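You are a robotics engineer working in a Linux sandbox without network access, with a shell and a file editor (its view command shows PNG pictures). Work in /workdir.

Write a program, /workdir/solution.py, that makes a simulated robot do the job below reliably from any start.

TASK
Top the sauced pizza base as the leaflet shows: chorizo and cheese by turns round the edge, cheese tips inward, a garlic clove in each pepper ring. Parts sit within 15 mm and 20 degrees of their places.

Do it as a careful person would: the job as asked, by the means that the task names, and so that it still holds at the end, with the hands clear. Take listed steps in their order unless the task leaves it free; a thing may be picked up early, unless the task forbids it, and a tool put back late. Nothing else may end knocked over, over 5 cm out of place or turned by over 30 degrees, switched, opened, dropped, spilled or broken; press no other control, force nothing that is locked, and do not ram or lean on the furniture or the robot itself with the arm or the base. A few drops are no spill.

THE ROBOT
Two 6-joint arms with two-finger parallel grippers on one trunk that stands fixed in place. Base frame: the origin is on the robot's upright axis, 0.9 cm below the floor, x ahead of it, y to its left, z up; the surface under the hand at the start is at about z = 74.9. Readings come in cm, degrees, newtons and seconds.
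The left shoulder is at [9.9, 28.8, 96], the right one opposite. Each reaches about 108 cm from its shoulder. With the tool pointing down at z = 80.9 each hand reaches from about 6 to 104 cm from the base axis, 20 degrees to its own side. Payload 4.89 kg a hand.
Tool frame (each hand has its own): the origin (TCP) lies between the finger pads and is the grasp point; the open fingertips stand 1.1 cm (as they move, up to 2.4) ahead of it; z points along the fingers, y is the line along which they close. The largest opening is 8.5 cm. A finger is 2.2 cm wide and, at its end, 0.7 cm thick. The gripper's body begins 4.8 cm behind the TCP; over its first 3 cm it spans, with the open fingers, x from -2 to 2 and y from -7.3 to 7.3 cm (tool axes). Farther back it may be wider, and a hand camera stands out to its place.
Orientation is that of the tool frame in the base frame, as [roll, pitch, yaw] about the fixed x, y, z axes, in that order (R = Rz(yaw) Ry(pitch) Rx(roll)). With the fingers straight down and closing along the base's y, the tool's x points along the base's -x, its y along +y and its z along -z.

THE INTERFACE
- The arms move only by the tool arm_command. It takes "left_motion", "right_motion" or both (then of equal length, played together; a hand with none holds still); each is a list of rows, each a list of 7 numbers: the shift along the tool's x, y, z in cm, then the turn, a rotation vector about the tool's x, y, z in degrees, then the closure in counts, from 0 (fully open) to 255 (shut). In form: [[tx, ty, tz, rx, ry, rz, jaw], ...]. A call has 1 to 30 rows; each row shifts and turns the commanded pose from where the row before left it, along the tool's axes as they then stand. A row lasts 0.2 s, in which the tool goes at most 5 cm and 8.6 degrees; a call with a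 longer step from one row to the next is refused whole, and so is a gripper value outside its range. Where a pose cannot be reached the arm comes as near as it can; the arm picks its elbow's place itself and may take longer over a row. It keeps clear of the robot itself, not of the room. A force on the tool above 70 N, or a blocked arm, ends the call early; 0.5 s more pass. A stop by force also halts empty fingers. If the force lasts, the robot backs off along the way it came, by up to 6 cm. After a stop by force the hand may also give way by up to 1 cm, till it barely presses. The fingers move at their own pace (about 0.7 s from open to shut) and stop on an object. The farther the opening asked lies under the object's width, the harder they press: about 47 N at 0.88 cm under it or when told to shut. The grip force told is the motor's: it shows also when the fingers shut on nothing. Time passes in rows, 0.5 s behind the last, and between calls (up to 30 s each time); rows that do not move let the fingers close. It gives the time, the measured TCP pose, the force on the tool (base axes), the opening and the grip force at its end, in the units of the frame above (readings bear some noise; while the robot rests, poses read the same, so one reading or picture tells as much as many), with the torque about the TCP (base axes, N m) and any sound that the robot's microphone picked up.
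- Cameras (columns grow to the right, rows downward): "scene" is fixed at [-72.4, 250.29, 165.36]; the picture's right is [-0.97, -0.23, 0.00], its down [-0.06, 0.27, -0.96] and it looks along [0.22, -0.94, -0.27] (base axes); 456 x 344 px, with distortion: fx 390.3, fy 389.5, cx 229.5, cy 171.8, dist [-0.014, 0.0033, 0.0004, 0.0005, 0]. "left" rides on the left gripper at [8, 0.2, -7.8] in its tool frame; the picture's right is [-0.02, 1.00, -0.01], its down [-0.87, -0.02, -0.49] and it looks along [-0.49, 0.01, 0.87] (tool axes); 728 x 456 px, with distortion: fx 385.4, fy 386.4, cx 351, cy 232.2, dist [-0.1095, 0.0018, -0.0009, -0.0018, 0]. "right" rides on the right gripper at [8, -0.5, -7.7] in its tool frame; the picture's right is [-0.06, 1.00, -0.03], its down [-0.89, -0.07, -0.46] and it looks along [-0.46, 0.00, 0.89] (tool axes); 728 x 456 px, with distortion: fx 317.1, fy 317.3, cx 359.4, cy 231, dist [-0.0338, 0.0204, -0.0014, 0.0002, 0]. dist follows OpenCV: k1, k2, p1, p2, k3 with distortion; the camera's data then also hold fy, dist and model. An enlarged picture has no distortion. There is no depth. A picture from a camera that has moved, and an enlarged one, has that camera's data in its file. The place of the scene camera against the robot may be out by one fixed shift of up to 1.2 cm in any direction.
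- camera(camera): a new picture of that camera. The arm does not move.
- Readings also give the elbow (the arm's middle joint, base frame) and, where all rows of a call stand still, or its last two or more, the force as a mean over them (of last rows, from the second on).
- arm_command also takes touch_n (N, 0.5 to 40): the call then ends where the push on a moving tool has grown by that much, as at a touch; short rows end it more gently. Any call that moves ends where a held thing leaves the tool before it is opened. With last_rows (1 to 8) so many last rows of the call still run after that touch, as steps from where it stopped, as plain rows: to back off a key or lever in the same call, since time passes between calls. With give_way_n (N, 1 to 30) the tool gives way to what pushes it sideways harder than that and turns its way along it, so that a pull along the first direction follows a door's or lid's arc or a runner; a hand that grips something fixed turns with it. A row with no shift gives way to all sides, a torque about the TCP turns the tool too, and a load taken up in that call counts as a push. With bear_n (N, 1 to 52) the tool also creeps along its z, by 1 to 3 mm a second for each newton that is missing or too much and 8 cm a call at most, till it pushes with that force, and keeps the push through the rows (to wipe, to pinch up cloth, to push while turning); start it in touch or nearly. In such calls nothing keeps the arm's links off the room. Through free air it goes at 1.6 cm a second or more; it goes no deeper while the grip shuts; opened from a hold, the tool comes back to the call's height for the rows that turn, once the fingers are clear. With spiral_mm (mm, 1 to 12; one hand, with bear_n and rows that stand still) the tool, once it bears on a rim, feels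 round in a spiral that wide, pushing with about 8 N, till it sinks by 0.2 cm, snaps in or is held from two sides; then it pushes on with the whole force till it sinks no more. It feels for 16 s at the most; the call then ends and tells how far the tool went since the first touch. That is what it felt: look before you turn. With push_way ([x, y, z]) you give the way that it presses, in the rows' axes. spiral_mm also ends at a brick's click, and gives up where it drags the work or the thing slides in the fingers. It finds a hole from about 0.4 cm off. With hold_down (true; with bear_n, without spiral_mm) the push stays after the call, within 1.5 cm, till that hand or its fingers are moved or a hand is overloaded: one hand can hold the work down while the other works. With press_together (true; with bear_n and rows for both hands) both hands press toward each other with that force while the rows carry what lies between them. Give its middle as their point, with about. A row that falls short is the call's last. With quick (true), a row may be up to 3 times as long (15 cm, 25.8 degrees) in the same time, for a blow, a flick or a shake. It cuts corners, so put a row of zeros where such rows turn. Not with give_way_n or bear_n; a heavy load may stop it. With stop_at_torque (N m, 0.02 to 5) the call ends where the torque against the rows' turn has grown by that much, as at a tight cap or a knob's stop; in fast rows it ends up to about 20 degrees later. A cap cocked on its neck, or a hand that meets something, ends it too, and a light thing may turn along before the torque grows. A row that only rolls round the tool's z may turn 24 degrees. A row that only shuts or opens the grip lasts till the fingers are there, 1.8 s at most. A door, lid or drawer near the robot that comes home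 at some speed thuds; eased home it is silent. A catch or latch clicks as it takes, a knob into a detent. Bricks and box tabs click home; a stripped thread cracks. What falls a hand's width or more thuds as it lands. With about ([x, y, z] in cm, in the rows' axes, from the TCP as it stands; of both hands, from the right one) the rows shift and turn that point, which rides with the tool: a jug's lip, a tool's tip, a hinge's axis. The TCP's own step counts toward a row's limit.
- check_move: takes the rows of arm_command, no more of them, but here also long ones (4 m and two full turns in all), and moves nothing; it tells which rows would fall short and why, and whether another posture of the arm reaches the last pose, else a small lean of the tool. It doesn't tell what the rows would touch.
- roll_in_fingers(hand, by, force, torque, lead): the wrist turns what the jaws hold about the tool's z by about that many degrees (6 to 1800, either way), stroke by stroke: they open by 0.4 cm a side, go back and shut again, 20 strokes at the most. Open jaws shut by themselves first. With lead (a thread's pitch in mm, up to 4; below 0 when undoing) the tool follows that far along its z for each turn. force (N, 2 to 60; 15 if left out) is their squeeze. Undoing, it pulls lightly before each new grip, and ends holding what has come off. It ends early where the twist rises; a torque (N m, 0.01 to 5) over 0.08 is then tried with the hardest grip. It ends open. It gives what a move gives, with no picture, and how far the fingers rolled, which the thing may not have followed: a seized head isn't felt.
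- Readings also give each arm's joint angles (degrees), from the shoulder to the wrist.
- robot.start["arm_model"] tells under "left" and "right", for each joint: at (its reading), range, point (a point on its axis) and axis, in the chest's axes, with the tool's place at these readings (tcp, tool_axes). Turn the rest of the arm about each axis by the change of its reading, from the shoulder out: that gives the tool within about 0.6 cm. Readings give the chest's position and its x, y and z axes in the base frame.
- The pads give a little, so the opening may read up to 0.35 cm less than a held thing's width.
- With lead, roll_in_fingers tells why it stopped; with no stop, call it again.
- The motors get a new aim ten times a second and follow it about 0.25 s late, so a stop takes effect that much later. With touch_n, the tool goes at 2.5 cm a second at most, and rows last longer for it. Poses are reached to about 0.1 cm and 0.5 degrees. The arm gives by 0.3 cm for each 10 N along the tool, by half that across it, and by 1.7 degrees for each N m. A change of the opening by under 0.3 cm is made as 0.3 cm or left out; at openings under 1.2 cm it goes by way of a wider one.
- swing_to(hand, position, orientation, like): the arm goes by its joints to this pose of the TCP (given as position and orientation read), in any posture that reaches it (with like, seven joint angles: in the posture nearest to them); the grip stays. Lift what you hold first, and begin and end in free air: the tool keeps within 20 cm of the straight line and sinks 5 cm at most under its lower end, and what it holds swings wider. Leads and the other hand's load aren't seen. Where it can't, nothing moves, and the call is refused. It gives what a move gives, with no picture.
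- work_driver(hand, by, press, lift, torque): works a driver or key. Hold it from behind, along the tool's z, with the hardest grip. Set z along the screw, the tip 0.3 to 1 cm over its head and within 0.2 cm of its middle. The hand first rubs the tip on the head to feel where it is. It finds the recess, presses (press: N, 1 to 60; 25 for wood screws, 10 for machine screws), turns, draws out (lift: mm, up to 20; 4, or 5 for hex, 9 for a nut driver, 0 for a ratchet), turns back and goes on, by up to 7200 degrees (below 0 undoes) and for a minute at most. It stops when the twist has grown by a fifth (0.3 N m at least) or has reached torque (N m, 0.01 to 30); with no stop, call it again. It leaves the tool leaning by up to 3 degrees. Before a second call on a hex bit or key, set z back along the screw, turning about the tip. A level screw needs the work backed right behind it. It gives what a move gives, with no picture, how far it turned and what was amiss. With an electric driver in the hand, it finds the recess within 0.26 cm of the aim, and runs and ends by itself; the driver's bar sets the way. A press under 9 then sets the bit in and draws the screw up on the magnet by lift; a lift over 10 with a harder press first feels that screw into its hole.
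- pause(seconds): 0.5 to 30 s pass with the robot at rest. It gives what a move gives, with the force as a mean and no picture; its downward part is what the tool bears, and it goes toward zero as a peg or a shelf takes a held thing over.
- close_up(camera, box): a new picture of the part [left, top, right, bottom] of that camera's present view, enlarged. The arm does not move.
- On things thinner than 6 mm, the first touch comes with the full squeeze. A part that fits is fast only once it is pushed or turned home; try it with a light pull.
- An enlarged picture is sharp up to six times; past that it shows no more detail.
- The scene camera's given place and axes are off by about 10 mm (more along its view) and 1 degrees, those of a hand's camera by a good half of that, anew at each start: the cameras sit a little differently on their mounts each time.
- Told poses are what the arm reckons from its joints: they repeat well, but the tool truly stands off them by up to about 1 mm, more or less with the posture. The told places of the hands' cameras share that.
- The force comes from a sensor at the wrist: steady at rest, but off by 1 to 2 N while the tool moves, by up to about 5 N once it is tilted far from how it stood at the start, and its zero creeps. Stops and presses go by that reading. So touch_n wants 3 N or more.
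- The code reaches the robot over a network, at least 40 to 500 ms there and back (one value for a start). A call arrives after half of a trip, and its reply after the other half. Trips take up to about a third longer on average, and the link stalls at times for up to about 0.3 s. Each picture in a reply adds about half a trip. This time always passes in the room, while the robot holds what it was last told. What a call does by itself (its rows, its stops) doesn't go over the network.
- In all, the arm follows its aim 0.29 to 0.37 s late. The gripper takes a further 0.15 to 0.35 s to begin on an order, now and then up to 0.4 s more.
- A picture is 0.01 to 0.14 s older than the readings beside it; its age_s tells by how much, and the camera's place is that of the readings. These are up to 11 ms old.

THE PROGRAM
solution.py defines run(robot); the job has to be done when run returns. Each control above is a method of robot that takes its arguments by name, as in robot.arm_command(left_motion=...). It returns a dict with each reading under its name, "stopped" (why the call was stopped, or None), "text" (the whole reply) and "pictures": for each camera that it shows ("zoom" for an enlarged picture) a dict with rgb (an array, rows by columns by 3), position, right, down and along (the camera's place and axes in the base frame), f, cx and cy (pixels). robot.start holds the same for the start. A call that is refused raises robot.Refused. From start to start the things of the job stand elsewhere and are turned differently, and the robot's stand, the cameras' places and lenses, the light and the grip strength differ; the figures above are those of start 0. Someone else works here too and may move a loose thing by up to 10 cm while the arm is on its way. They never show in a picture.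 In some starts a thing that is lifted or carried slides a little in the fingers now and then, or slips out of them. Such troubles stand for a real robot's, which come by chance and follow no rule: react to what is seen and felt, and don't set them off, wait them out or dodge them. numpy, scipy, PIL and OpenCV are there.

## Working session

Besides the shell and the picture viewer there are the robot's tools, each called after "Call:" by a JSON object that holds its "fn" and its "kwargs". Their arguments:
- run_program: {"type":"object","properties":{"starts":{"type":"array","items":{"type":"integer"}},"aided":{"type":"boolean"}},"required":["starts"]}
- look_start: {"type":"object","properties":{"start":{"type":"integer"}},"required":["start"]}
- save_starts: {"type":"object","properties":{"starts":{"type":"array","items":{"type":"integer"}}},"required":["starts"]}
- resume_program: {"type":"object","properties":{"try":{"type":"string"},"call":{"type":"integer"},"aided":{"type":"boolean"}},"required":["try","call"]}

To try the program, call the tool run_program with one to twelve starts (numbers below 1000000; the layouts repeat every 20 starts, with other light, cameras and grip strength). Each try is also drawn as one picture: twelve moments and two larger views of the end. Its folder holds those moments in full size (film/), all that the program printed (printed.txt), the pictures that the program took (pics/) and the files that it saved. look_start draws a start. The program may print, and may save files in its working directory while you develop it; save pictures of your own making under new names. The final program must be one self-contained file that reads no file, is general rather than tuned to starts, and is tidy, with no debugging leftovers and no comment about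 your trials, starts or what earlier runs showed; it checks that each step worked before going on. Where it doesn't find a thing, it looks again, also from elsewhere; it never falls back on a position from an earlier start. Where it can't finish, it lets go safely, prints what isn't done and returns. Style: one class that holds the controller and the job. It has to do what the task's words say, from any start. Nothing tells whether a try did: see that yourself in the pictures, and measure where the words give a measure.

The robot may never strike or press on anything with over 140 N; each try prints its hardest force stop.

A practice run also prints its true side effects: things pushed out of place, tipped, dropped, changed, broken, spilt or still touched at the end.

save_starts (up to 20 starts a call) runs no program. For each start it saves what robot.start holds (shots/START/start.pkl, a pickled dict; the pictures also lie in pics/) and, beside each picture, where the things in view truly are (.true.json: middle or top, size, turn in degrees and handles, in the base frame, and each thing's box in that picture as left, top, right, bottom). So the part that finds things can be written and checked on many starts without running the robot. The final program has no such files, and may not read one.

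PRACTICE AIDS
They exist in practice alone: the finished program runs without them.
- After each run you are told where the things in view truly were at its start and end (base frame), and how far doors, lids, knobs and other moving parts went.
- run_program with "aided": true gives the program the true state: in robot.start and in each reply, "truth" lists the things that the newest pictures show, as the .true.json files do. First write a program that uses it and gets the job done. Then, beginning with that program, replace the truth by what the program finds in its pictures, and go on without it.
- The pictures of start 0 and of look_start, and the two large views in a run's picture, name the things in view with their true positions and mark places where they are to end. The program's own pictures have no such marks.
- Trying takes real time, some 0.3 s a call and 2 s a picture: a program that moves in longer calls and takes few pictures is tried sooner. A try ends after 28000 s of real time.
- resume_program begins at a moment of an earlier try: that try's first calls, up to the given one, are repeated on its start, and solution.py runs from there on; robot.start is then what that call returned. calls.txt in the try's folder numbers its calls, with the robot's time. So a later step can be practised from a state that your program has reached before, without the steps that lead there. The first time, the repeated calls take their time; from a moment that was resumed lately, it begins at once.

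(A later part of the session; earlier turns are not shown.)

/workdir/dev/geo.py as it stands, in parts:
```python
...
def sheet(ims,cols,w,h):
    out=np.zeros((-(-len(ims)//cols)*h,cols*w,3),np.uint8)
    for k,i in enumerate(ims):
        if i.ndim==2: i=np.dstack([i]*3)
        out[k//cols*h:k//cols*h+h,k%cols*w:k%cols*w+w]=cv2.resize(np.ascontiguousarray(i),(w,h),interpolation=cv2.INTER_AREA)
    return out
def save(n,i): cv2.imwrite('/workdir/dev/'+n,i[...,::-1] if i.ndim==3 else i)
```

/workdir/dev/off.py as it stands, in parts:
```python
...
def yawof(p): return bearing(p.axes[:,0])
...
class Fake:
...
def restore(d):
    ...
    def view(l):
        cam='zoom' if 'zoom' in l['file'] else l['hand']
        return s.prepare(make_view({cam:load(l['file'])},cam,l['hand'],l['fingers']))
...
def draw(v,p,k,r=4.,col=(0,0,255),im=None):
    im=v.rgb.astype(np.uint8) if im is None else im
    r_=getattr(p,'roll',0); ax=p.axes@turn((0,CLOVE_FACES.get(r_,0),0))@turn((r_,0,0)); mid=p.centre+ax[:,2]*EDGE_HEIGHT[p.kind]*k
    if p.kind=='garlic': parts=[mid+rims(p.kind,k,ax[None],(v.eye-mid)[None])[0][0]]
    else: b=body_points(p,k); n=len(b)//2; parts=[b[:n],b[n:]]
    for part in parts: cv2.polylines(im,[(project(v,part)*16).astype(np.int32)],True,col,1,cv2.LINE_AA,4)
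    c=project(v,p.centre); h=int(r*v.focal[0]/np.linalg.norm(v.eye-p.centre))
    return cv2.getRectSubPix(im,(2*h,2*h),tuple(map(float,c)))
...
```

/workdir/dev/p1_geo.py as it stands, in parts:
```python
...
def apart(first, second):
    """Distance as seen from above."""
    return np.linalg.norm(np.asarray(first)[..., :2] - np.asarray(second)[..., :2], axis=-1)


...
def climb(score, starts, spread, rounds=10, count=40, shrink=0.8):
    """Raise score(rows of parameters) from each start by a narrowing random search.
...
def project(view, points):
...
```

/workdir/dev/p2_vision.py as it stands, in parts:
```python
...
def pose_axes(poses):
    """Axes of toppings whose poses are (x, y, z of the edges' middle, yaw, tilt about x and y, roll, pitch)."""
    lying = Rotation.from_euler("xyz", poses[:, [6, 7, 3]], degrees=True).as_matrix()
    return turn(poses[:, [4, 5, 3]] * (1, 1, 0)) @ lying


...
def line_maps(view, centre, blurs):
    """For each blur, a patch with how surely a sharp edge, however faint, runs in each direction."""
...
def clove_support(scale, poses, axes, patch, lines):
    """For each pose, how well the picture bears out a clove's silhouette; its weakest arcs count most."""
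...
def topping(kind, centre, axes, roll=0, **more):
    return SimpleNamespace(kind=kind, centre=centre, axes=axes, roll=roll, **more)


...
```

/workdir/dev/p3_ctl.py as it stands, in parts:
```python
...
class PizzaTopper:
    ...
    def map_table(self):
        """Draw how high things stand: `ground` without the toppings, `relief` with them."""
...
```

Call:
{"fn": "run_program", "kwargs": {"starts": [120,121,122,125,126,127,128,133,135,136,137,138], "aided": true}}

```text
start 120: the program ran to its end; ended at 951 s after 462 calls; force stops 0; side effects: none; picture: runs/031_start120/film.png
truly, at the start (base frame, cm): chorizo slice middle [61.8, 38.3, 76.6], turned 92.0 degrees; sheep cheese piece middle [54.8, -22.4, 76.1], turned -169.0 degrees; chorizo slice middle [60.8, 31.9, 76.6], turned -177.0 degrees; sheep cheese piece middle [50.3, -7.3, 75.4], turned 69.0 degrees; chorizo slice middle [46.6, 23.6, 75.3], turned 125.0 degrees; sheep cheese piece middle [54.2, -32.1, 76.4], turned 130.0 degrees; chorizo slice middle [77.8, 41.6, 75.3], turned -120.0 degrees; sheep cheese piece middle [60.0, -52.3, 75.4], turned -68.0 degrees; chorizo slice middle [54.5, 22.0, 76.6], turned -142.0 degrees; sheep cheese piece middle [60.6, -41.2, 76.6], turned 111.0 degrees; chorizo slice middle [84.2, 24.4, 76.6], turned 157.0 degrees; sheep cheese piece middle [43.9, -11.3, 75.4], turned -153.0 degrees; green pepper ring middle [78.7, -39.7, 76.6], turned -115.0 degrees; garlic clove middle [96.4, 34.3, 75.5], turned -80.0 degrees; yellow pepper ring middle [72.9, -29.9, 76.6], turned 134.0 degrees; garlic clove middle [91.9, -33.1, 75.5], turned 74.0 degrees
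truly, at the end (base frame, cm): chorizo slice middle [61.0, -7.4, 76.6], turned 101.0 degrees; sheep cheese piece middle [74.0, -14.9, 76.6], turned -76.0 degrees; chorizo slice middle [68.7, -15.0, 76.6], turned 65.0 degrees; sheep cheese piece middle [68.9, 5.2, 76.6], turned 104.0 degrees; chorizo slice middle [64.1, 2.9, 76.6], turned 95.0 degrees; sheep cheese piece middle [78.9, 2.4, 76.6], turned 44.0 degrees; chorizo slice middle [78.8, -12.6, 76.6], turned -164.0 degrees; sheep cheese piece middle [81.4, -7.9, 76.6], turned -16.0 degrees; chorizo slice middle [74.4, 5.4, 76.6], turned 125.0 degrees; sheep cheese piece middle [61.5, -2.0, 76.6], turned 164.0 degrees; chorizo slice middle [81.8, -2.2, 76.6], turned 178.0 degrees; sheep cheese piece middle [64.0, -12.2, 76.6], turned -136.0 degrees; green pepper ring middle [67.1, -6.0, 76.6], turned -78.0 degrees; garlic clove middle [75.9, -3.7, 76.8], turned 17.0 degrees; yellow pepper ring middle [70.3, -0.6, 76.6], turned -159.0 degrees; garlic clove middle [70.3, -0.6, 76.8], turned 104.0 degrees
TRUE worst (0.41 7.00 0.00)
grip 4.7 force 3.2 real 704s 
The pizza is topped as the leaflet shows.

start 121: the program ran to its end; ended at 2159 s after 1001 calls; force stops 0; side effects: none; picture: runs/031_start121/film.png
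truly, at the start (base frame, cm): chorizo slice middle [52.1, 5.8, 74.0], turned 141.0 degrees; sheep cheese piece middle [105.6, -32.6, 74.1], turned -18.0 degrees; chorizo slice middle [81.4, 15.3, 75.3], turned 60.0 degrees; sheep cheese piece middle [49.7, -14.8, 74.1], turned 144.0 degrees; chorizo slice middle [55.7, -7.8, 74.0], turned -99.0 degrees; sheep cheese piece middle [81.7, -54.1, 74.1], turned 22.0 degrees; chorizo slice middle [82.2, 32.6, 75.3], turned 149.0 degrees; sheep cheese piece middle [81.3, -26.5, 75.4], turned -175.0 degrees; chorizo slice middle [64.6, 24.3, 75.3], turned -137.0 degrees; sheep cheese piece middle [91.7, -26.0, 75.4], turned -136.0 degrees; chorizo slice middle [50.7, 25.3, 74.0], turned -3.0 degrees; sheep cheese piece middle [86.9, -44.9, 75.4], turned 131.0 degrees; green pepper ring middle [81.3, 41.4, 74.1], turned -44.0 degrees; garlic clove middle [92.0, 38.2, 74.2], turned 99.0 degrees; yellow pepper ring middle [83.6, 21.4, 75.4], turned 130.0 degrees; garlic clove middle [89.1, -19.6, 74.2], turned 175.0 degrees
truly, at the end (base frame, cm): chorizo slice middle [68.3, -0.7, 75.2], turned 143.0 degrees; sheep cheese piece middle [81.8, 4.5, 75.3], turned 68.0 degrees; chorizo slice middle [76.5, 5.6, 75.2], turned -12.0 degrees; sheep cheese piece middle [72.0, 3.5, 75.3], turned 127.0 degrees; chorizo slice middle [86.0, 1.6, 75.2], turned -30.0 degrees; sheep cheese piece middle [73.7, -13.9, 75.3], turned -113.0 degrees; chorizo slice middle [87.5, -8.7, 75.2], turned 153.0 degrees; sheep cheese piece middle [84.0, -12.6, 75.3], turned -53.0 degrees; chorizo slice middle [79.1, -14.8, 75.2], turned 156.0 degrees; sheep cheese piece middle [87.9, -3.3, 75.3], turned 7.0 degrees; chorizo slice middle [69.6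, -10.9, 75.2], turned 32.0 degrees; sheep cheese piece middle [68.0, -5.8, 75.3], turned -173.0 degrees; green pepper ring middle [82.0, -6.3, 75.3], turned -113.0 degrees; garlic clove middle [52.8, -6.2, 74.2], turned -14.0 degrees; yellow pepper ring middle [76.2, -8.6, 75.3], turned 68.0 degrees; garlic clove middle [73.9, -2.8, 75.4], turned 157.0 degrees
grip 3.8 force 3.7 real 1484s notthere@212 notthere@216 notthere@220 short@221 notthere@224 search@224 notthere@262 notthere@266 notthere@270 search@270 notthere@308 notthere@312 notthere@316 notthere@320 search@320 notthere@358 notthere@362 notthere@366 notthere@370 search@370 lost@419 touch@420 notthere@657 notthere@661 notthere@665 notthere@669 search@669 notthere@707 notthere@711 notthere@715
Stopped: call limit
Not done; still to be laid: garlic

start 122: the program ran to its end; ended at 1058 s after 532 calls; force stops 0; side effects: none; picture: runs/031_start122/film.png
truly, at the start (base frame, cm): chorizo slice middle [78.0, 16.3, 74.9], turned -120.0 degrees; sheep cheese piece middle [71.1, -50.4, 75.0], turned 26.0 degrees; chorizo slice middle [56.5, 10.1, 74.9], turned 66.0 degrees; sheep cheese piece middle [40.8, -20.3, 73.8], turned -66.0 degrees; chorizo slice middle [43.9, 2.1, 73.8], turned -12.0 degrees; sheep cheese piece middle [61.0, -28.0, 75.0], turned 171.0 degrees; chorizo slice middle [82.1, 20.6, 73.8], turned 174.0 degrees; sheep cheese piece middle [32.2, -36.1, 73.8], turned -39.0 degrees; chorizo slice middle [78.5, 36.2, 73.8], turned 111.0 degrees; sheep cheese piece middle [43.4, -31.6, 73.8], turned 4.0 degrees; chorizo slice middle [62.0, 15.1, 74.9], turned -104.0 degrees; sheep cheese piece middle [64.5, -55.5, 73.8], turned -100.0 degrees; yellow pepper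 ring middle [67.2, -32.0, 75.0], turned -51.0 degrees; garlic clove middle [91.9, 23.3, 74.0], turned -54.0 degrees; green pepper ring middle [64.1, -42.4, 75.0], turned -171.0 degrees; garlic clove middle [85.4, -35.0, 74.0], turned -116.0 degrees
truly, at the end (base frame, cm): chorizo slice middle [67.3, -18.6, 75.0], turned -179.0 degrees; sheep cheese piece middle [57.1, -2.0, 75.0], turned 137.0 degrees; chorizo slice middle [61.3, 1.1, 75.0], turned 6.0 degrees; sheep cheese piece middle [62.2, -18.6, 75.0], turned -103.0 degrees; chorizo slice middle [57.3, -16.2, 75.0], turned 71.0 degrees; sheep cheese piece middle [54.8, -11.7, 75.0], turned -163.0 degrees; chorizo slice middle [54.3, -6.5, 75.0], turned 157.0 degrees; sheep cheese piece middle [71.7, -15.6, 75.0], turned -43.0 degrees; chorizo slice middle [74.4, -11.0, 75.0], turned 92.0 degrees; sheep cheese piece middle [66.6, 0.9, 75.0], turned 77.0 degrees; chorizo slice middle [71.3, -1.2, 75.0], turned -50.0 degrees; sheep cheese piece middle [73.9, -5.8, 75.0], turned 17.0 degrees; yellow pepper ring middle [60.0, -7.8, 75.0], turned -13.0 degrees; garlic clove middle [68.6, -9.8, 75.2], turned -12.0 degrees; green pepper ring middle [65.4, -4.6, 75.0], turned -104.0 degrees; garlic clove middle [65.6, -4.5, 75.2], turned 77.0 degrees
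TRUE worst (0.38 1.00 0.00)
grip 3.5 force 5.1 real 788s doubt@117 notthere@121 search@121 rest@197
The pizza is topped as the leaflet shows.

start 125: the program ran to its end; ended at 1067 s after 534 calls; force stops 0; side effects: none; picture: runs/031_start125/film.png
truly, at the start (base frame, cm): chorizo slice middle [47.8, 28.4, 73.8], turned 146.0 degrees; sheep cheese piece middle [50.3, -20.9, 73.8], turned 111.0 degrees; chorizo slice middle [85.8, 40.9, 74.6], turned -114.0 degrees; sheep cheese piece middle [80.1, -47.2, 73.8], turned 32.0 degrees; chorizo slice middle [49.3, -5.0, 73.8], turned -12.0 degrees; sheep cheese piece middle [66.5, -20.7, 74.9], turned -30.0 degrees; chorizo slice middle [69.4, 48.3, 73.8], turned 87.0 degrees; sheep cheese piece middle [81.1, -40.6, 74.9], turned -127.0 degrees; chorizo slice middle [57.1, 24.2, 74.9], turned -128.0 degrees; sheep cheese piece middle [70.4, -49.7, 73.8], turned -102.0 degrees; chorizo slice middle [65.9, 34.4, 74.9], turned 46.0 degrees; sheep cheese piece middle [87.7, -36.8, 74.9], turned 176.0 degrees; green pepper ring middle [76.5, 33.4, 74.9], turned 1.0 degrees; garlic clove middle [82.7, 24.4, 75.1], turned -52.0 degrees; yellow pepper ring middle [77.5, 24.4, 74.9], turned 6.0 degrees; garlic clove middle [94.1, -28.9, 74.0], turned 168.0 degrees
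truly, at the end (base frame, cm): chorizo slice middle [59.6, -1.8, 75.0], turned 157.0 degrees; sheep cheese piece middle [78.0, 7.4, 75.1], turned 41.0 degrees; chorizo slice middle [63.1, 8.4, 75.0], turned -173.0 degrees; sheep cheese piece middle [68.1, 10.6, 75.1], turned 102.0 degrees; chorizo slice middle [80.7, 2.5, 75.0], turned 39.0 degrees; sheep cheese piece middle [80.2, -2.9, 75.1], turned -19.0 degrees; chorizo slice middle [77.4, -7.7, 75.0], turned 35.0 degrees; sheep cheese piece middle [62.4, -6.4, 75.1], turned -139.0 degrees; chorizo slice middle [66.8, -9.8, 75.0], turned 124.0 degrees; sheep cheese piece middle [72.2, -9.8, 75.1], turned -78.0 degrees; chorizo slice middle [73.5, 10.6, 75.0], turned -42.0 degrees; sheep cheese piece middle [60.4, 3.7, 75.1], turned 161.0 degrees; green pepper ring middle [74.6, 1.2, 75.1], turned -80.0 degrees; garlic clove middle [71.1, -4.2, 75.2], turned -78.0 degrees; yellow pepper ring middle [71.1, -4.1, 75.1], turned 10.0 degrees; garlic clove middle [69.2, 5.0, 75.2], turned 102.0 degrees
TRUE worst (0.43 2.50 1.00)
grip 5.6 force 3.2 real 802s rest@191 lost@279 notthere@339 search@339
The pizza is topped as the leaflet shows.

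start 126: the program ran to its end; ended at 1131 s after 524 calls; force stops 0; side effects: none; picture: runs/031_start126/film.png
truly, at the start (base frame, cm): chorizo slice middle [64.7, 19.9, 75.8], turned 152.0 degrees; sheep cheese piece middle [78.1, -45.8, 75.8], turned 60.0 degrees; chorizo slice middle [47.0, 8.0, 74.6], turned 149.0 degrees; sheep cheese piece middle [74.9, -29.7, 75.8], turned -37.0 degrees; chorizo slice middle [69.7, 45.6, 74.6], turned -71.0 degrees; sheep cheese piece middle [73.8, -42.3, 75.8], turned 147.0 degrees; chorizo slice middle [72.9, 21.8, 75.8], turned 52.0 degrees; sheep cheese piece middle [107.5, -33.5, 74.6], turned 124.0 degrees; chorizo slice middle [62.5, 12.0, 74.6], turned 79.0 degrees; sheep cheese piece middle [73.0, -52.4, 74.6], turned -39.0 degrees; chorizo slice middle [101.6, 21.4, 74.6], turned -18.0 degrees; sheep cheese piece middle [47.7, -24.8, 74.6], turned -163.0 degrees; yellow pepper ring middle [82.2, 25.9, 75.8], turned 76.0 degrees; green pepper ring middle [87.8, -41.1, 75.8], turned 119.0 degrees; yellow pepper ring middle [76.8, 32.9, 75.8], turned 120.0 degrees; green pepper ring middle [89.7, -25.4, 75.8], turned 82.0 degrees
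truly, at the end (base frame, cm): chorizo slice middle [71.8, -12.4, 75.8], turned -140.0 degrees; sheep cheese piece middle [68.7, -8.0, 75.8], turned -158.0 degrees; chorizo slice middle [74.1, 5.3, 75.8], turned 110.0 degrees; sheep cheese piece middle [86.0, -10.4, 75.8], turned -37.0 degrees; chorizo slice middle [67.7, -2.9, 75.8], turned -94.0 degrees; sheep cheese piece middle [70.0, 1.8, 75.8], turned 142.0 degrees; chorizo slice middle [81.9, -13.7, 75.8], turned -19.0 degrees; sheep cheese piece middle [79.3, 5.7, 75.8], turned 82.0 degrees; chorizo slice middle [84.3, 4.0, 75.8], turned 123.0 degrees; sheep cheese piece middle [87.4, -0.4, 75.8], turned 23.0 degrees; chorizo slice middle [88.3, -5.5, 75.8], turned -31.0 degrees; sheep cheese piece middle [76.9, -14.2, 75.8], turned -98.0 degrees; yellow pepper ring middle [82.3, -4.8, 75.8], turned -8.0 degrees; garlic clove middle [78.5, 0.3, 76.0], turned 83.0 degrees; green pepper ring middle [78.5, 0.3, 75.8], turned 173.0 degrees; garlic clove middle [82.3, -4.7, 76.0], turned -7.0 degrees
TRUE worst (0.43 5.50 0.00)
grip 4.7 force 4.5 real 804s rest@152 lost@356 rest@478
The pizza is topped as the leaflet shows.

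start 127: the program ran to its end; ended at 1031 s after 506 calls; force stops 0; side effects: none; picture: runs/031_start127/film.png
truly, at the start (base frame, cm): chorizo slice middle [43.3, 6.9, 74.1], turned 39.0 degrees; sheep cheese piece middle [61.5, -26.5, 75.4], turned 152.0 degrees; chorizo slice middle [87.3, 37.2, 74.1], turned 41.0 degrees; sheep cheese piece middle [48.3, -35.5, 75.4], turned -167.0 degrees; chorizo slice middle [64.5, 20.8, 75.3], turned -80.0 degrees; sheep cheese piece middle [77.0, -40.6, 74.6], turned -99.0 degrees; chorizo slice middle [54.1, 18.9, 75.3], turned 38.0 degrees; sheep cheese piece middle [49.3, -41.6, 75.4], turned -78.0 degrees; chorizo slice middle [35.3, 6.9, 74.1], turned -33.0 degrees; sheep cheese piece middle [42.4, -8.2, 74.2], turned 164.0 degrees; chorizo slice middle [50.9, 44.5, 74.1], turned -131.0 degrees; sheep cheese piece middle [42.5, -28.0, 74.2], turned -24.0 degrees; yellow pepper ring middle [65.2, 30.1, 75.4], turned -167.0 degrees; garlic clove middle [88.4, 26.0, 74.3], turned 36.0 degrees; green pepper ring middle [61.1, 45.8, 74.2], turned 86.0 degrees; garlic clove middle [71.6, -32.9, 75.5], turned -90.0 degrees
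truly, at the end (base frame, cm): chorizo slice middle [54.9, -7.9, 75.3], turned 87.0 degrees; sheep cheese piece middle [69.8, 4.0, 75.4], turned 53.0 degrees; chorizo slice middle [72.3, -10.0, 75.3], turned -3.0 degrees; sheep cheese piece middle [54.2, -2.9, 75.4], turned 173.0 degrees; chorizo slice middle [55.9, 2.1, 75.3], turned -112.0 degrees; sheep cheese piece middle [60.0, 5.1, 75.4], turned 113.0 degrees; chorizo slice middle [65.2, 6.2, 75.3], turned -43.0 degrees; sheep cheese piece middle [58.3, -11.9, 75.4], turned -126.0 degrees; chorizo slice middle [63.0, -14.0, 75.3], turned -90.0 degrees; sheep cheese piece middle [67.9, -13.0, 75.4], turned -67.0 degrees; chorizo slice middle [73.1, 0.1, 75.3], turned 166.0 degrees; sheep cheese piece middle [73.8, -5.2, 75.4], turned -5.0 degrees; yellow pepper ring middle [68.0, -2.1, 75.4], turned -157.0 degrees; garlic clove middle [65.7, -7.7, 75.5], turned -64.0 degrees; green pepper ring middle [62.3, 0.1, 75.4], turned -69.0 degrees; garlic clove middle [68.1, -2.0, 75.5], turned 23.0 degrees
TRUE worst (0.43 2.50 1.00)
grip 3.5 force 4.0 real 782s rest@152 rest@462
The pizza is topped as the leaflet shows.

start 128: the program ran to its end; ended at 1087 s after 477 calls; force stops 0; side effects: none; picture: runs/031_start128/film.png
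truly, at the start (base frame, cm): chorizo slice middle [49.8, 21.6, 74.8], turned -152.0 degrees; sheep cheese piece middle [72.7, -17.8, 74.8], turned 107.0 degrees; chorizo slice middle [73.9, 21.6, 76.0], turned 57.0 degrees; sheep cheese piece middle [69.1, -33.3, 76.0], turned -144.0 degrees; chorizo slice middle [57.8, 48.8, 74.8], turned 116.0 degrees; sheep cheese piece middle [102.0, -29.6, 74.8], turned 43.0 degrees; chorizo slice middle [46.4, 34.7, 74.8], turned 125.0 degrees; sheep cheese piece middle [50.0, -10.3, 74.8], turned 100.0 degrees; chorizo slice middle [66.3, 32.7, 76.0], turned -19.0 degrees; sheep cheese piece middle [57.9, -41.4, 76.0], turned 103.0 degrees; chorizo slice middle [55.6, 31.6, 74.8], turned 36.0 degrees; yellow pepper ring middle [73.5, -29.1, 76.0], turned 32.0 degrees; garlic clove middle [104.4, 32.9, 74.9], turned 55.0 degrees; green pepper ring middle [76.1, 47.6, 74.8], turned 174.0 degrees; garlic clove middle [81.9, -26.3, 76.1], turned 160.0 degrees; yellow pepper ring middle [73.3, -40.6, 76.0], turned 143.0 degrees
truly, at the end (base frame, cm): chorizo slice middle [78.5, -3.9, 76.0], turned 178.0 degrees; sheep cheese piece middle [61.1, 4.0, 76.0], turned 169.0 degrees; chorizo slice middle [69.1, -7.6, 76.0], turned -29.0 degrees; sheep cheese piece middle [74.3, -6.7, 76.0], turned -70.0 degrees; chorizo slice middle [63.0, 8.9, 76.0], turned 48.0 degrees; sheep cheese piece middle [64.7, -5.0, 76.0], turned -130.0 degrees; chorizo slice middle [72.6, 12.4, 76.0], turned 18.0 degrees; sheep cheese piece middle [80.5, 0.9, 76.0], turned -9.0 degrees; chorizo slice middle [80.2, 6.0, 76.0], turned -10.0 degrees; sheep cheese piece middle [67.4, 11.7, 76.0], turned 111.0 degrees; chorizo slice middle [61.4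, -1.1, 76.0], turned 53.0 degrees; sheep cheese piece middle [77.1, 10.0, 76.0], turned 50.0 degrees; yellow pepper ring middle [67.4, 5.2, 76.0], turned 51.0 degrees; garlic clove middle [67.4, 5.2, 76.1], turned 141.0 degrees; green pepper ring middle [73.5, 5.9, 76.0], turned 134.0 degrees; garlic clove middle [68.0, -0.7, 76.1], turned -128.0 degrees
TRUE worst (0.43 6.50 1.00)
grip 4.3 force 3.8 real 765s rest@169
The pizza is topped as the leaflet shows.

start 133: the program ran to its end; ended at 1142 s after 521 calls; force stops 0; side effects: none; picture: runs/031_start133/film.png
truly, at the start (base frame, cm): chorizo slice middle [53.9, 29.8, 74.3], turned 75.0 degrees; sheep cheese piece middle [61.7, -31.2, 75.4], turned 126.0 degrees; chorizo slice middle [43.9, 38.3, 74.3], turned -99.0 degrees; sheep cheese piece middle [72.8, -15.0, 75.4], turned -149.0 degrees; chorizo slice middle [77.1, 41.3, 75.4], turned -122.0 degrees; sheep cheese piece middle [98.0, -23.3, 74.3], turned 2.0 degrees; chorizo slice middle [72.4, 26.6, 75.4], turned 40.0 degrees; sheep cheese piece middle [76.7, -38.9, 74.3], turned -34.0 degrees; chorizo slice middle [100.7, 35.2, 74.3], turned -157.0 degrees; chorizo slice middle [56.6, 23.4, 74.3], turned 174.0 degrees; sheep cheese piece middle [58.4, -13.0, 74.3], turned 106.0 degrees; green pepper ring middle [70.1, 53.2, 74.3], turned -106.0 degrees; garlic clove middle [90.5, 39.5, 75.6], turned 125.0 degrees; yellow pepper ring middle [77.7, -21.4, 75.4], turned -60.0 degrees; garlic clove middle [91.7, -18.1, 74.5], turned -168.0 degrees; green pepper ring middle [78.9, -32.6, 75.4], turned 16.0 degrees
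truly, at the end (base frame, cm): chorizo slice middle [64.5, 3.0, 75.4], turned 77.0 degrees; sheep cheese piece middle [72.3, 14.0, 75.5], turned 100.0 degrees; chorizo slice middle [70.8, -4.3, 75.4], turned 130.0 degrees; sheep cheese piece middle [75.6, -4.3, 75.5], turned -79.0 degrees; chorizo slice middle [80.1, -2.3, 75.4], turned 171.0 degrees; sheep cheese piece middle [80.9, 10.9, 75.5], turned 40.0 degrees; chorizo slice middle [77.0, 13.8, 75.4], turned 93.0 degrees; sheep cheese piece middle [82.7, 1.7, 75.5], turned -19.0 degrees; chorizo slice middle [83.3, 6.6, 75.4], turned -125.0 degrees; sheep cheese piece middle [65.1, 7.8, 75.5], turned 161.0 degrees; chorizo slice middle [67.6, 12.0, 75.4], turned 135.0 degrees; sheep cheese piece middle [66.9, -1.2, 75.5], turned -139.0 degrees; green pepper ring middle [71.3, 7.9, 75.5], turned -131.0 degrees; garlic clove middle [71.3, 7.9, 75.6], turned 131.0 degrees; yellow pepper ring middle [70.8, 2.2, 75.5], turned -55.0 degrees; garlic clove middle [76.5, 1.7, 75.6], turned -49.0 degrees
TRUE worst (0.32 10.00 0.00)
grip 3.4 force 3.2 real 829s doubt@79 notthere@83 search@83 lost@319
The pizza is topped as the leaflet shows.

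start 135: the program ran to its end; ended at 1245 s after 512 calls; force stops 0; side effects: none; picture: runs/031_start135/film.png
truly, at the start (base frame, cm): chorizo slice middle [71.3, 24.1, 75.2], turned -109.0 degrees; sheep cheese piece middle [78.9, -25.0, 75.3], turned 28.0 degrees; chorizo slice middle [58.5, 3.3, 73.9], turned -68.0 degrees; sheep cheese piece middle [77.8, -48.5, 74.0], turned 170.0 degrees; chorizo slice middle [76.3, 36.1, 75.2], turned 32.0 degrees; sheep cheese piece middle [66.5, -31.8, 75.3], turned -68.0 degrees; chorizo slice middle [53.8, 20.8, 73.9], turned -25.0 degrees; sheep cheese piece middle [58.3, -18.4, 74.0], turned -131.0 degrees; chorizo slice middle [55.6, 11.2, 73.9], turned -158.0 degrees; sheep cheese piece middle [106.9, -25.7, 74.0], turned -110.0 degrees; chorizo slice middle [57.0, -10.3, 73.9], turned 102.0 degrees; sheep cheese piece middle [85.7, -38.5, 75.3], turned 135.0 degrees; green pepper ring middle [83.4, 28.4, 75.3], turned -1.0 degrees; garlic clove middle [88.9, 42.4, 74.1], turned 152.0 degrees; yellow pepper ring middle [80.3, 20.7, 75.3], turned -49.0 degrees; garlic clove middle [90.4, -23.0, 75.4], turned -32.0 degrees
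truly, at the end (base frame, cm): chorizo slice middle [79.0, -9.1, 75.2], turned 173.0 degrees; sheep cheese piece middle [72.1, 9.5, 75.2], turned 125.0 degrees; chorizo slice middle [77.1, 11.6, 75.2], turned 1.0 degrees; sheep cheese piece middle [87.9, 2.3, 75.2], turned 5.0 degrees; chorizo slice middle [68.7, 5.7, 75.2], turned -3.0 degrees; sheep cheese piece middle [83.7, -6.9, 75.2], turned -55.0 degrees; chorizo slice middle [86.3, 7.2, 75.2], turned 20.0 degrees; sheep cheese piece middle [73.8, -7.8, 75.2], turned -115.0 degrees; chorizo slice middle [69.4, -4.7, 75.2], turned -102.0 degrees; sheep cheese piece middle [82.1, 10.4, 75.2], turned 65.0 degrees; chorizo slice middle [87.2, -3.0, 75.2], turned 63.0 degrees; sheep cheese piece middle [68.0, 0.3, 75.2], turned -175.0 degrees; green pepper ring middle [74.0, 3.3, 75.2], turned -17.0 degrees; garlic clove middle [74.0, 3.4, 75.4], turned 155.0 degrees; yellow pepper ring middle [79.8, 5.4, 75.2], turned -28.0 degrees; garlic clove middle [79.8, 5.3, 75.4], turned 66.0 degrees
TRUE worst (0.37 8.00 1.00)
grip 4.7 force 4.0 real 858s rest@152 rest@465
The pizza is topped as the leaflet shows.

start 136: the program ran to its end; ended at 988 s after 482 calls; force stops 0; side effects: none; picture: runs/031_start136/film.png
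truly, at the start (base frame, cm): chorizo slice middle [85.7, 41.4, 75.1], turned 116.0 degrees; sheep cheese piece middle [84.1, -27.5, 75.2], turned -54.0 degrees; chorizo slice middle [47.0, 43.2, 74.0], turned -112.0 degrees; sheep cheese piece middle [81.9, -36.1, 74.0], turned -73.0 degrees; chorizo slice middle [83.8, 32.2, 75.1], turned -109.0 degrees; sheep cheese piece middle [48.7, -9.3, 74.0], turned 70.0 degrees; chorizo slice middle [51.1, 30.6, 74.0], turned 74.0 degrees; sheep cheese piece middle [99.3, -21.2, 74.0], turned -66.0 degrees; chorizo slice middle [58.1, 29.4, 75.1], turned 150.0 degrees; sheep cheese piece middle [104.4, -13.0, 74.0], turned 38.0 degrees; chorizo slice middle [65.2, 45.4, 75.1], turned 92.0 degrees; sheep cheese piece middle [72.6, -37.3, 74.0], turned -120.0 degrees; green pepper ring middle [78.4, -14.0, 75.2], turned 119.0 degrees; garlic clove middle [83.5, 46.4, 75.3], turned -9.0 degrees; yellow pepper ring middle [75.8, 46.5, 75.2], turned -99.0 degrees; garlic clove middle [82.5, -8.1, 75.3], turned -20.0 degrees
truly, at the end (base frame, cm): chorizo slice middle [65.9, 15.0, 75.1], turned 70.0 degrees; sheep cheese piece middle [68.8, 2.2, 75.2], turned -123.0 degrees; chorizo slice middle [82.4, 14.1, 75.1], turned -99.0 degrees; sheep cheese piece middle [64.7, 10.5, 75.2], turned 176.0 degrees; chorizo slice middle [73.2, 0.3, 75.1], turned 160.0 degrees; sheep cheese piece middle [79.0, 17.5, 75.2], turned 56.0 degrees; chorizo slice middle [65.4, 5.6, 75.1], turned 99.0 degrees; sheep cheese piece middle [77.9, 1.7, 75.2], turned -63.0 degrees; chorizo slice middle [74.5, 19.3, 75.1], turned 59.0 degrees; sheep cheese piece middle [69.6, 18.2, 75.2], turned 116.0 degrees; chorizo slice middle [81.6, 4.6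, 75.1], turned 42.0 degrees; sheep cheese piece middle [83.1, 9.5, 75.2], turned -4.0 degrees; green pepper ring middle [77.4, 11.7, 75.2], turned -159.0 degrees; garlic clove middle [77.5, 11.7, 75.3], turned 27.0 degrees; yellow pepper ring middle [75.7, 6.3, 75.2], turned -155.0 degrees; garlic clove middle [71.9, 13.6, 75.3], turned 118.0 degrees
TRUE worst (0.39 5.50 1.00)
grip 2.8 force 3.1 real 757s rest@151
The pizza is topped as the leaflet shows.

start 137: the program ran to its end; ended at 974 s after 460 calls; force stops 0; side effects: none; picture: runs/031_start137/film.png
truly, at the start (base frame, cm): chorizo slice middle [46.3, 22.1, 75.3], turned -24.0 degrees; sheep cheese piece middle [81.9, -15.9, 76.5], turned 49.0 degrees; chorizo slice middle [61.2, 37.8, 76.4], turned -102.0 degrees; sheep cheese piece middle [60.7, -31.4, 76.5], turned 71.0 degrees; chorizo slice middle [52.4, 24.9, 75.3], turned -6.0 degrees; sheep cheese piece middle [86.4, -42.8, 75.3], turned 116.0 degrees; chorizo slice middle [71.3, 52.9, 75.3], turned -128.0 degrees; sheep cheese piece middle [102.1, -23.0, 75.3], turned -98.0 degrees; chorizo slice middle [78.6, 44.0, 76.4], turned 68.0 degrees; sheep cheese piece middle [74.0, -44.4, 75.3], turned 127.0 degrees; chorizo slice middle [71.6, 43.7, 76.4], turned 46.0 degrees; sheep cheese piece middle [73.9, -25.4, 76.5], turned 118.0 degrees; green pepper ring middle [77.8, -36.9, 76.5], turned -57.0 degrees; garlic clove middle [90.3, 30.2, 75.5], turned 164.0 degrees; yellow pepper ring middle [74.3, -16.5, 76.5], turned -170.0 degrees; garlic clove middle [94.2, -26.5, 75.5], turned -62.0 degrees
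truly, at the end (base frame, cm): chorizo slice middle [66.6, 9.7, 76.4], turned -58.0 degrees; sheep cheese piece middle [79.7, 9.3, 76.5], turned 44.0 degrees; chorizo slice middle [75.8, 12.0, 76.4], turned -45.0 degrees; sheep cheese piece middle [66.7, -3.4, 76.5], turned -136.0 degrees; chorizo slice middle [82.2, 5.3, 76.4], turned -5.0 degrees; sheep cheese piece middle [71.0, 11.9, 76.5], turned 104.0 degrees; chorizo slice middle [79.7, -3.7, 76.4], turned 169.0 degrees; sheep cheese piece middle [75.2, -5.9, 76.5], turned -76.0 degrees; chorizo slice middle [70.6, -5.9, 76.4], turned -50.0 degrees; sheep cheese piece middle [81.8, 0.5, 76.5], turned -16.0 degrees; chorizo slice middle [64.0, 0.7, 76.4], turned 48.0 degrees; sheep cheese piece middle [64.4, 5.4, 76.5], turned 164.0 degrees; green pepper ring middle [69.3, 2.0, 76.5], turned 6.0 degrees; garlic clove middle [69.5, 2.2, 76.6], turned -167.0 degrees; yellow pepper ring middle [72.1, 6.8, 76.5], turned -173.0 degrees; garlic clove middle [72.2, 6.9, 76.6], turned 104.0 degrees
TRUE worst (0.47 8.00 0.00)
grip 5.4 force 3.7 real 736s 
The pizza is topped as the leaflet shows.

start 138: the program ran to its end; ended at 929 s after 461 calls; force stops 0; side effects: none; picture: runs/031_start138/film.png
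truly, at the start (base frame, cm): chorizo slice middle [46.0, 26.2, 73.8], turned -44.0 degrees; sheep cheese piece middle [45.2, 3.3, 73.9], turned 46.0 degrees; chorizo slice middle [88.6, 33.7, 73.8], turned -153.0 degrees; sheep cheese piece middle [82.2, -37.4, 74.5], turned -140.0 degrees; chorizo slice middle [65.4, 23.2, 75.0], turned 158.0 degrees; sheep cheese piece middle [58.6, -24.4, 75.0], turned -27.0 degrees; chorizo slice middle [57.3, 41.6, 75.0], turned -81.0 degrees; sheep cheese piece middle [70.5, -45.3, 73.9], turned 136.0 degrees; chorizo slice middle [77.7, 43.8, 75.0], turned 66.0 degrees; chorizo slice middle [44.5, 11.4, 73.8], turned -19.0 degrees; sheep cheese piece middle [62.2, -30.2, 75.0], turned -140.0 degrees; green pepper ring middle [71.0, 44.9, 75.0], turned 84.0 degrees; garlic clove middle [78.6, 36.6, 75.2], turned -134.0 degrees; yellow pepper ring middle [66.7, -21.6, 75.0], turned -76.0 degrees; garlic clove middle [73.2, -24.6, 75.2], turned 11.0 degrees; green pepper ring middle [72.0, -29.1, 75.0], turned 68.0 degrees
truly, at the end (base frame, cm): chorizo slice middle [76.7, 6.3, 75.1], turned -40.0 degrees; sheep cheese piece middle [69.4, -6.6, 75.1], turned -73.0 degrees; chorizo slice middle [74.3, -4.0, 75.1], turned 155.0 degrees; sheep cheese piece middle [63.5, 13.1, 75.1], turned 107.0 degrees; chorizo slice middle [58.7, 10.5, 75.1], turned 115.0 degrees; sheep cheese piece middle [59.5, -4.3, 75.1], turned -133.0 degrees; chorizo slice middle [69.0, 13.6, 75.1], turned 162.0 degrees; sheep cheese piece middle [56.5, 5.5, 75.1], turned 167.0 degrees; chorizo slice middle [64.2, -7.1, 75.1], turned -53.0 degrees; sheep cheese piece middle [73.6, 10.7, 75.1], turned 47.0 degrees; chorizo slice middle [56.4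, 0.1, 75.1], turned 17.0 degrees; sheep cheese piece middle [76.6, 0.8, 75.1], turned -13.0 degrees; green pepper ring middle [70.7, 4.7, 75.1], turned 11.0 degrees; garlic clove middle [65.2, 7.7, 75.3], turned 107.0 degrees; yellow pepper ring middle [65.2, 7.5, 75.1], turned 22.0 degrees; garlic clove middle [70.7, 4.6, 75.3], turned 19.0 degrees
TRUE worst (0.39 6.00 0.00)
grip 5.9 force 5.3 real 714s 
The pizza is topped as the leaflet shows.
```

```bash
cd /workdir/dev; grep -E 'garlic|STOCK|short' ../runs/031_start121/log.txt | grep -v 'level 2' | sed 's/  */ /g; s/ cho([^ ]*//g; s/ che([^ ]*0\.[5-9].//g' | cut -c1-190 | head -90
```

```text
[60/28] STOCK yel(83,-32)0.65 gre(83,-40)0.61 yel(83,21)0.55 gre(81,41)0.54 gar(98,-38)0.54 gar(93,32)0.46 gar(89,-19)0.41 gar(92,38)0.36 che(28,35)0.18 che(33,69)0.17 gar(27,23)0.16 che(90,
[65/28] STOCK yel(83,-32)0.66 gre(83,-40)0.61 yel(83,22)0.56 gre(81,41)0.54 gar(98,-38)0.54 gar(93,32)0.46 gar(89,-19)0.41 gar(92,38)0.36 che(26,24)0.19 che(33,69)0.18 che(28,35)0.17 che(63,
[153/62] fit thorough 2 garlic (98.5 -37.8 74.2) d (-0.01 0.06 0.00) yaw 42 (1) tilt 0 score 0.45 roll 0 true-me (0.13 -0.07 0.01) yaw -0 tilt 0
[153/62] PLAN garlic right to 0.0 cost 48 grasp 32 dir 90 w 1.46 rooms 1.30 0.45 leans 15 15 t 0.2
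[155/63] fit level 1 garlic (98.3 -37.9 74.2) d (-0.14 -0.08 0.00) yaw 41 (-1) tilt 0 score 0.43 roll 0 true-me (0.27 0.01 0.01) yaw 1 tilt 0
[169/65] fit level 1 garlic (81.7 -6.1 75.5) d (-0.29 0.19 -0.14) yaw -23 (-0) tilt 0 score 0.48 roll 0 true-me (0.24 -0.18 -0.05) yaw 0 tilt 0
[174/67] fit thorough 2 garlic (91.9 38.3 74.2) d (-0.10 -0.03 0.00) yaw 109 (15) tilt 0 score 0.25 roll -174 true-me (0.06 -0.06 0.01) yaw -10 tilt 108
[174/67] fit thorough 2 garlic (92.7 32.4 74.2) d (0.01 -0.02 0.00) yaw 2 (-3) tilt 0 score 0.40 roll 0 true-me (0.10 -0.03 0.01) yaw 2 tilt 0
[174/67] PLAN garlic left to 90.0 cost 38 grasp 0 dir 90 w 1.46 rooms 0.45 0.30 leans 0 0 t 0.1
[176/68] fit level 1 garlic (92.7 32.4 74.2) d (-0.02 0.01 0.00) yaw 2 (0) tilt 0 score 0.39 roll 0 true-me (0.12 -0.04 0.01) yaw 2 tilt 0
[188/70] fit level 1 garlic (79.6 -0.6 75.5) d (0.06 -0.11 -0.14) yaw 68 (1) tilt 0 score 0.46 roll 0 true-me (0.10 0.10 -0.05) yaw 1 tilt 0
[193/72] fit thorough 2 garlic (89.1 -19.5 74.2) d (-0.01 -0.05 0.00) yaw 174 (-5) tilt 0 score 0.45 roll 0 true-me (0.03 -0.11 0.01) yaw 1 tilt 0
[193/72] PLAN garlic right to 180.0 cost 37 grasp 0 dir 90 w 1.46 rooms 0.45 0.30 leans 0 0 t 0.1
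[195/73] fit level 1 garlic (89.0 -19.5 74.2) d (-0.03 -0.03 0.00) yaw 174 (0) tilt 0 score 0.44 roll 0 true-me (0.06 -0.09 0.01) yaw 1 tilt 0
[207/75] fit level 1 garlic (73.7 -2.7 75.5) d (-0.03 0.16 -0.14) yaw 157 (0) tilt 0 score 0.52 roll 0 true-me (0.19 -0.07 -0.05) yaw -0 tilt 0
[212/77] fit thorough 2 garlic (91.9 38.1 74.2) d (-0.03 -0.12 0.00) yaw 109 (-0) tilt 0 score 0.25 roll -174 true-me (0.09 0.06 0.01) yaw -10 tilt 108
[212/77] !! notthere garlic (91.9 38.3 74.2)
[216/79] fit thorough 2 garlic (26.3 24.6 74.2) d (0.30 0.29 0.03) yaw -104 (149) tilt 0 score 0.14 roll -174 
[216/79] !! notthere garlic (26.0 24.3 74.2)
[220/81] fit thorough 2 garlic (32.7 67.7 74.2) d (-0.04 -1.38 -0.15) yaw 118 (-168) tilt 0 score 0.13 roll -107 
[220/81] !! notthere garlic (32.7 69.1 74.3)
[221/81] !! short left (27.6 38.2 88.8) (27.8 39.4 88.9) [-43.5, -45.6, 0.0, 153.2, 100.6, 81.6, -47.1] right_joint angles: [-39.4, -18.5, 0.0, 117.8, 99.3, 89.7, -39.3] right_elbow: [-3.98,
[224/83] fit thorough 2 garlic (27.2 34.7 74.2) d (-0.47 -0.59 0.30) yaw 82 (172) tilt 0 score 0.13 roll -107 
[224/83] !! notthere garlic (27.6 35.3 73.9)
[257/99] STOCK yel(78,-5)0.24 gar(92,38)0.17 che(95,60)0.17 che(78,16)0.17
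[262/101] fit thorough 2 garlic (91.9 38.3 74.2) d (-0.11 0.06 0.00) yaw 109 (17) tilt 0 score 0.26 roll -174 true-me (0.08 -0.10 0.01) yaw -10 tilt 108
[262/101] !! notthere garlic (92.0 38.2 74.2)
[266/103] fit thorough 2 garlic (95.1 61.2 75.1) d (0.02 1.27 0.46) yaw 77 (1) tilt 1 score 0.12 roll 83 
[266/103] !! notthere garlic (95.0 59.9 74.6)
[270/105] fit thorough 2 garlic (78.0 15.4 75.4) d (0.43 -0.23 0.24) yaw 4 (-11) tilt 0 score 0.13 roll -107 
[270/105] !! notthere garlic (77.5 15.7 75.2)
[303/121] STOCK gar(92,38)0.08 che(33,56)0.18 che(25,52)0.17 che(81,72)0.17 che(33,69)0.08 che(63,28)0.16 che(84,72)0.16 che(87,72)0.16 che(63,32)0.16 che(90,27)0.15 che(48,58)0.15
[308/123] fit thorough 2 garlic (32.7 56.3 75.2) d (-0.82 -0.02 0.52) yaw 93 (14) tilt 2 score 0.10 roll 0 
[308/123] !! notthere garlic (33.5 56.3 74.6)
[312/125] fit thorough 2 garlic (24.8 51.6 75.2) d (-0.13 0.06 0.69) yaw -79 (175) tilt 0 score 0.15 roll 83 
[312/125] !! notthere garlic (24.9 51.6 74.5)
[316/127] fit thorough 2 garlic (80.8 71.1 75.3) d (-0.48 -0.73 1.22) yaw -9 (178) tilt 2 score 0.14 roll -107 
[316/127] !! notthere garlic (81.3 71.8 74.1)
[320/129] fit thorough 2 garlic (63.0 26.9 75.4) d (-0.05 -0.63 0.15) yaw -85 (-17) tilt 0 score 0.14 roll -174 
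[320/129] !! notthere garlic (63.0 27.5 75.2)
[353/145] STOCK yel(78,-5)0.24 gar(92,38)0.09 che(34,56)0.10 che(33,69)0.09 che(28,36)0.09 che(63,32)0.16 che(90,17)0.15 che(89,35)0.15
[358/147] fit thorough 2 garlic (62.7 31.1 75.4) d (-0.75 -0.88 0.28) yaw 113 (-70) tilt 0 score 0.13 roll 0 
[358/147] !! notthere garlic (63.5 32.0 75.1)
[362/149] fit thorough 2 garlic (90.8 16.9 75.4) d (0.33 0.01 0.27) yaw 7 (-8) tilt 0 score 0.13 roll -174 
[362/149] !! notthere garlic (90.4 16.9 75.1)
[366/151] fit thorough 2 garlic (91.9 38.2 74.2) d (-0.15 -0.07 0.00) yaw 107 (16) tilt 0 score 0.29 roll -174 true-me (0.12 0.01 0.01) yaw -8 tilt 108
[366/151] fit thorough 2 garlic (89.6 35.5 75.9) d (0.68 0.39 0.84) yaw -94 (-104) tilt 2 score 0.13 roll 0 true-me (2.42 2.66 -1.71) yaw -167 tilt 108
[366/151] !! notthere garlic (88.9 35.1 75.1)
[370/153] fit thorough 2 garlic (92.0 38.3 74.2) d (0.08 0.09 0.00) yaw 111 (3) tilt 0 score 0.25 roll -174 true-me (0.05 -0.08 0.01) yaw -12 tilt 108
[370/153] !! notthere garlic (91.9 38.2 74.2)
[403/169] STOCK yel(78,-5)0.24 gar(92,38)0.05 che(90,17)0.08 che(78,16)0.08 che(90,27)0.15
[657/246] fit thorough 2 garlic (78.4 15.7 75.4) d (0.58 0.27 0.02) yaw 8 (-1) tilt 0 score 0.13 roll 83 
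[657/246] !! notthere garlic (77.8 15.4 75.4)
[661/248] fit thorough 2 garlic (90.2 27.0 76.2) d (0.47 0.11 1.10) yaw 92 (86) tilt 4 score 0.14 roll 83 
[661/248] !! notthere garlic (89.7 26.9 75.1)
[665/250] fit thorough 2 garlic (90.7 17.0 75.4) d (0.22 0.09 0.28) yaw -152 (-168) tilt 0 score 0.13 roll 83 
[665/250] !! notthere garlic (90.5 16.9 75.1)
[669/252] fit thorough 2 garlic (91.8 38.2 74.8) d (-0.25 -0.02 0.58) yaw 122 (29) tilt 10 score 0.26 roll 83 true-me (0.24 -0.03 -0.57) yaw -23 tilt 108
[669/252] !! notthere garlic (92.0 38.2 74.2)
[702/268] STOCK gar(92,38)0.02 che(73,59)0.22 che(84,72)0.19 che(34,56)0.09 che(63,32)0.08 che(25,52)0.08 che(33,69)0.08
[707/270] fit thorough 2 garlic (72.6 59.6 74.6) d (-0.34 0.15 0.54) yaw -86 (81) tilt 2 score 0.11 roll 0 
[707/270] !! notthere garlic (72.9 59.4 74.1)
[711/272] fit thorough 2 garlic (84.3 71.1 75.5) d (0.24 -0.86 1.08) yaw 5 (-8) tilt 2 score 0.16 roll -107 
[711/272] !! notthere garlic (84.1 71.9 74.4)
[715/274] fit thorough 2 garlic (32.8 56.6 74.7) d (-0.71 0.21 0.31) yaw -99 (-179) tilt 8 score 0.11 roll -174 
[715/274] !! notthere garlic (33.5 56.4 74.4)
[719/276] fit thorough 2 garlic (62.7 31.4 75.4) d (-0.73 -0.56 0.23) yaw 102 (-82) tilt 0 score 0.13 roll 0 
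[719/276] !! notthere garlic (63.5 32.0 75.2)
[752/292] STOCK yel(78,-4)0.25 gar(92,38)0.02 che(70,59)0.21 che(27,36)0.09 che(33,69)0.08 che(34,57)0.08 che(63,32)0.04
[757/294] fit thorough 2 garlic (70.3 59.0 74.8) d (-0.18 0.17 0.32) yaw -12 (-91) tilt 0 score 0.10 roll 83 
[757/294] !! notthere garlic (70.5 58.8 74.4)
[761/296] fit thorough 2 garlic (27.3 36.4 74.2) d (-0.11 0.81 0.11) yaw -111 (-15) tilt 0 score 0.16 roll 83 
[761/296] !! notthere garlic (27.4 35.6 74.1)
[765/298] fit thorough 2 garlic (34.5 69.1 74.7) d (1.04 -0.34 0.56) yaw -3 (-167) tilt 1 score 0.11 roll -174 
[765/298] !! notthere garlic (33.4 69.4 74.1)
[769/300] fit thorough 2 garlic (33.7 57.8 74.2) d (-0.45 0.66 0.15) yaw -176 (-6) tilt 0 score 0.11 roll -107 
[769/300] !! notthere garlic (34.1 57.1 74.0)
[802/316] STOCK yel(78,-5)0.23 gar(92,38)0.02 che(90,17)0.04
[807/318] fit thorough 2 garlic (91.4 17.0 75.4) d (0.89 0.14 0.26) yaw -71 (-87) tilt 18 score 0.12 roll 0 
[807/318] !! notthere garlic (90.5 16.9 75.1)
[811/320] fit thorough 2 garlic (91.9 38.2 74.2) d (-0.11 -0.10 0.00) yaw 107 (19) tilt 0 score 0.30 roll -174 true-me (0.09 0.04 0.01) yaw -8 tilt 108
[811/320] PLAN garlic left to REST cost 144 grasp 52 dir 2 w 2.56 rooms 0.65 1.30 leans 15 15 t 1.9
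[813/321] fit level 1 garlic (92.0 38.2 74.2) d (0.10 0.06 0.00) yaw 130 (23) tilt 0 score 0.26 roll -174 true-me (-0.02 -0.03 0.01) yaw -31 tilt 108
[813/321] !! doubt garlic
[817/323] fit thorough 2 garlic (91.9 38.1 74.2) d (-0.02 -0.02 0.00) yaw 107 (-0) tilt 0 score 0.27 roll -174 true-me (0.11 0.06 0.01) yaw -8 tilt 108
[817/323] !! notthere garlic (91.9 38.2 74.2)
[850/339] STOCK gar(92,38)0.01 che(82,72)0.13 che(73,59)0.11 che(25,52)0.08 che(33,69)0.04
[855/341] fit thorough 2 garlic (82.1 71.6 74.2) d (0.46 -0.39 0.18) yaw -167 (20) tilt 0 score 0.11 roll 0 
[855/341] !! notthere garlic (81.6 72.0 74.0)
[859/343] fit thorough 2 garlic (73.3 59.8 75.6) d (0.19 0.85 1.14) yaw -104 (161) tilt 2 score 0.12 roll -107 
```

```bash
cd /workdir/dev && cat > t33.py <<'EOF'
from off import *
run,i=sys.argv[1].split(':'); i=int(i)
s=restore('/workdir/runs/'+run); s.map_table(); k=s.pizza.scale
f=[f for f in s.fits if i in f[1] and f[3].kind=='garlic'][-1]; p=f[3]; V=[s.view(s.log[j]) for j in f[1]]
tr=[t for t in s.log[i]['truth'] if 'garlic' in t['name'] and apart(t['centre'],p.centre)<2]; print(tr)
st=list(zip(*[line_maps(v,p.centre,(.14,.07,.03)) for v in V]))
def sc(maps,P): 
    ax=np.float32(pose_axes(P)); return np.mean([clove_support(k,P,ax,*e) for e in maps],axis=0)
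R=[]
for roll in range(-180,180,20):
    P=[np.r_[p.centre,yawof(p)+e,0,0,roll,0] for e in (0,180)]
    for maps,sh in zip(st,(1,.6,.25)): P,S=climb(partial(sc,maps),P,np.r_[.2,.2,.2,10,0,0,3,8]*sh,14,shrink=.87)
    R.append((S[0],P[0])); print(roll,'%.2f'%S[0],P[0])
b=max(R,key=lambda r:r[0])[1]; q=topping('garlic',b[:3],pose_axes(b[None])[0])
ims=[]
for v in V:
    c=project(v,p.centre); h=int(2.2*v.focal[0]/np.linalg.norm(v.eye-p.centre))
    ims+=[cv2.getRectSubPix(v.rgb.astype(np.uint8),(2*h,2*h),tuple(map(float,c))),draw(v,p,k,2.2),draw(v,q,k,2.2)]
save('t.png',sheet([cv2.resize(x,(400,400),interpolation=cv2.INTER_CUBIC) for x in ims],3,400,400))
EOF
python3 t33.py 031_start121:75; grep -h garlic ../runs/*/log.txt | grep -o 'true-me.*tilt [0-9]*' | awk '{print $NF}' | sort -n | uniq -c | tr '\n' ';' | sed 's/  */ /g'
```

```text
[{'name': 'garlic clove', 'centre': [92.0, 38.2, 74.2], 'size': [2.6, 1.5, 1.2], 'yaw': 99.0, 'tilt': 108, 'foot_top_z': [72.9, 75.6]}]
-180 0.34 [  91.85   38.22   74.33  101.93    0.      0.   -179.97   15.13]
-160 0.33 [  91.88   38.2    74.34  103.46    0.      0.   -156.44    9.94]
-140 0.33 [  91.89   38.24   74.41  104.9     0.      0.   -144.14   10.25]
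-120 0.28 [  91.91   38.25   74.4   106.01    0.      0.   -131.22    9.03]
-100 0.19 [ 92.05  37.9   74.28 281.97   0.     0.   -99.35   2.81]
-80 0.20 [ 92.03  38.21  74.19 100.1    0.     0.   -83.37  -6.12]
-60 0.22 [ 92.01  38.26  74.07  91.47   0.     0.   -63.93  -7.81]
-40 0.23 [ 92.01  37.87  74.3  290.06   0.     0.   -35.45   7.78]
-20 0.24 [ 92.01  37.94  74.18 283.51   0.     0.   -21.04  -4.04]
0 0.22 [92.03 38.25 74.05 83.59  0.    0.   -4.27  4.58]
20 0.25 [91.98 38.3  74.21 80.19  0.    0.   16.26 20.26]
40 0.26 [92.03 38.29 74.25 86.2   0.    0.   35.47 25.51]
60 0.25 [ 92.05  38.1   74.1  282.71   0.     0.    63.57 -22.64]
80 0.29 [ 91.98  37.96  74.35 282.31   0.     0.    76.03 -28.32]
100 0.41 [ 91.93  38.2   74.21  98.     0.     0.   104.85  22.72]
120 0.42 [ 91.9   38.2   74.23  98.47   0.     0.   120.35  23.33]
140 0.37 [ 91.88  38.2   74.24 100.75   0.     0.   140.35  21.04]
160 0.30 [ 91.87  38.24  74.25 103.07   0.     0.   164.29  16.46]
 1388 0; 72 83; 4 84; 1 96; 12 107; 14 108; 1 167;
```

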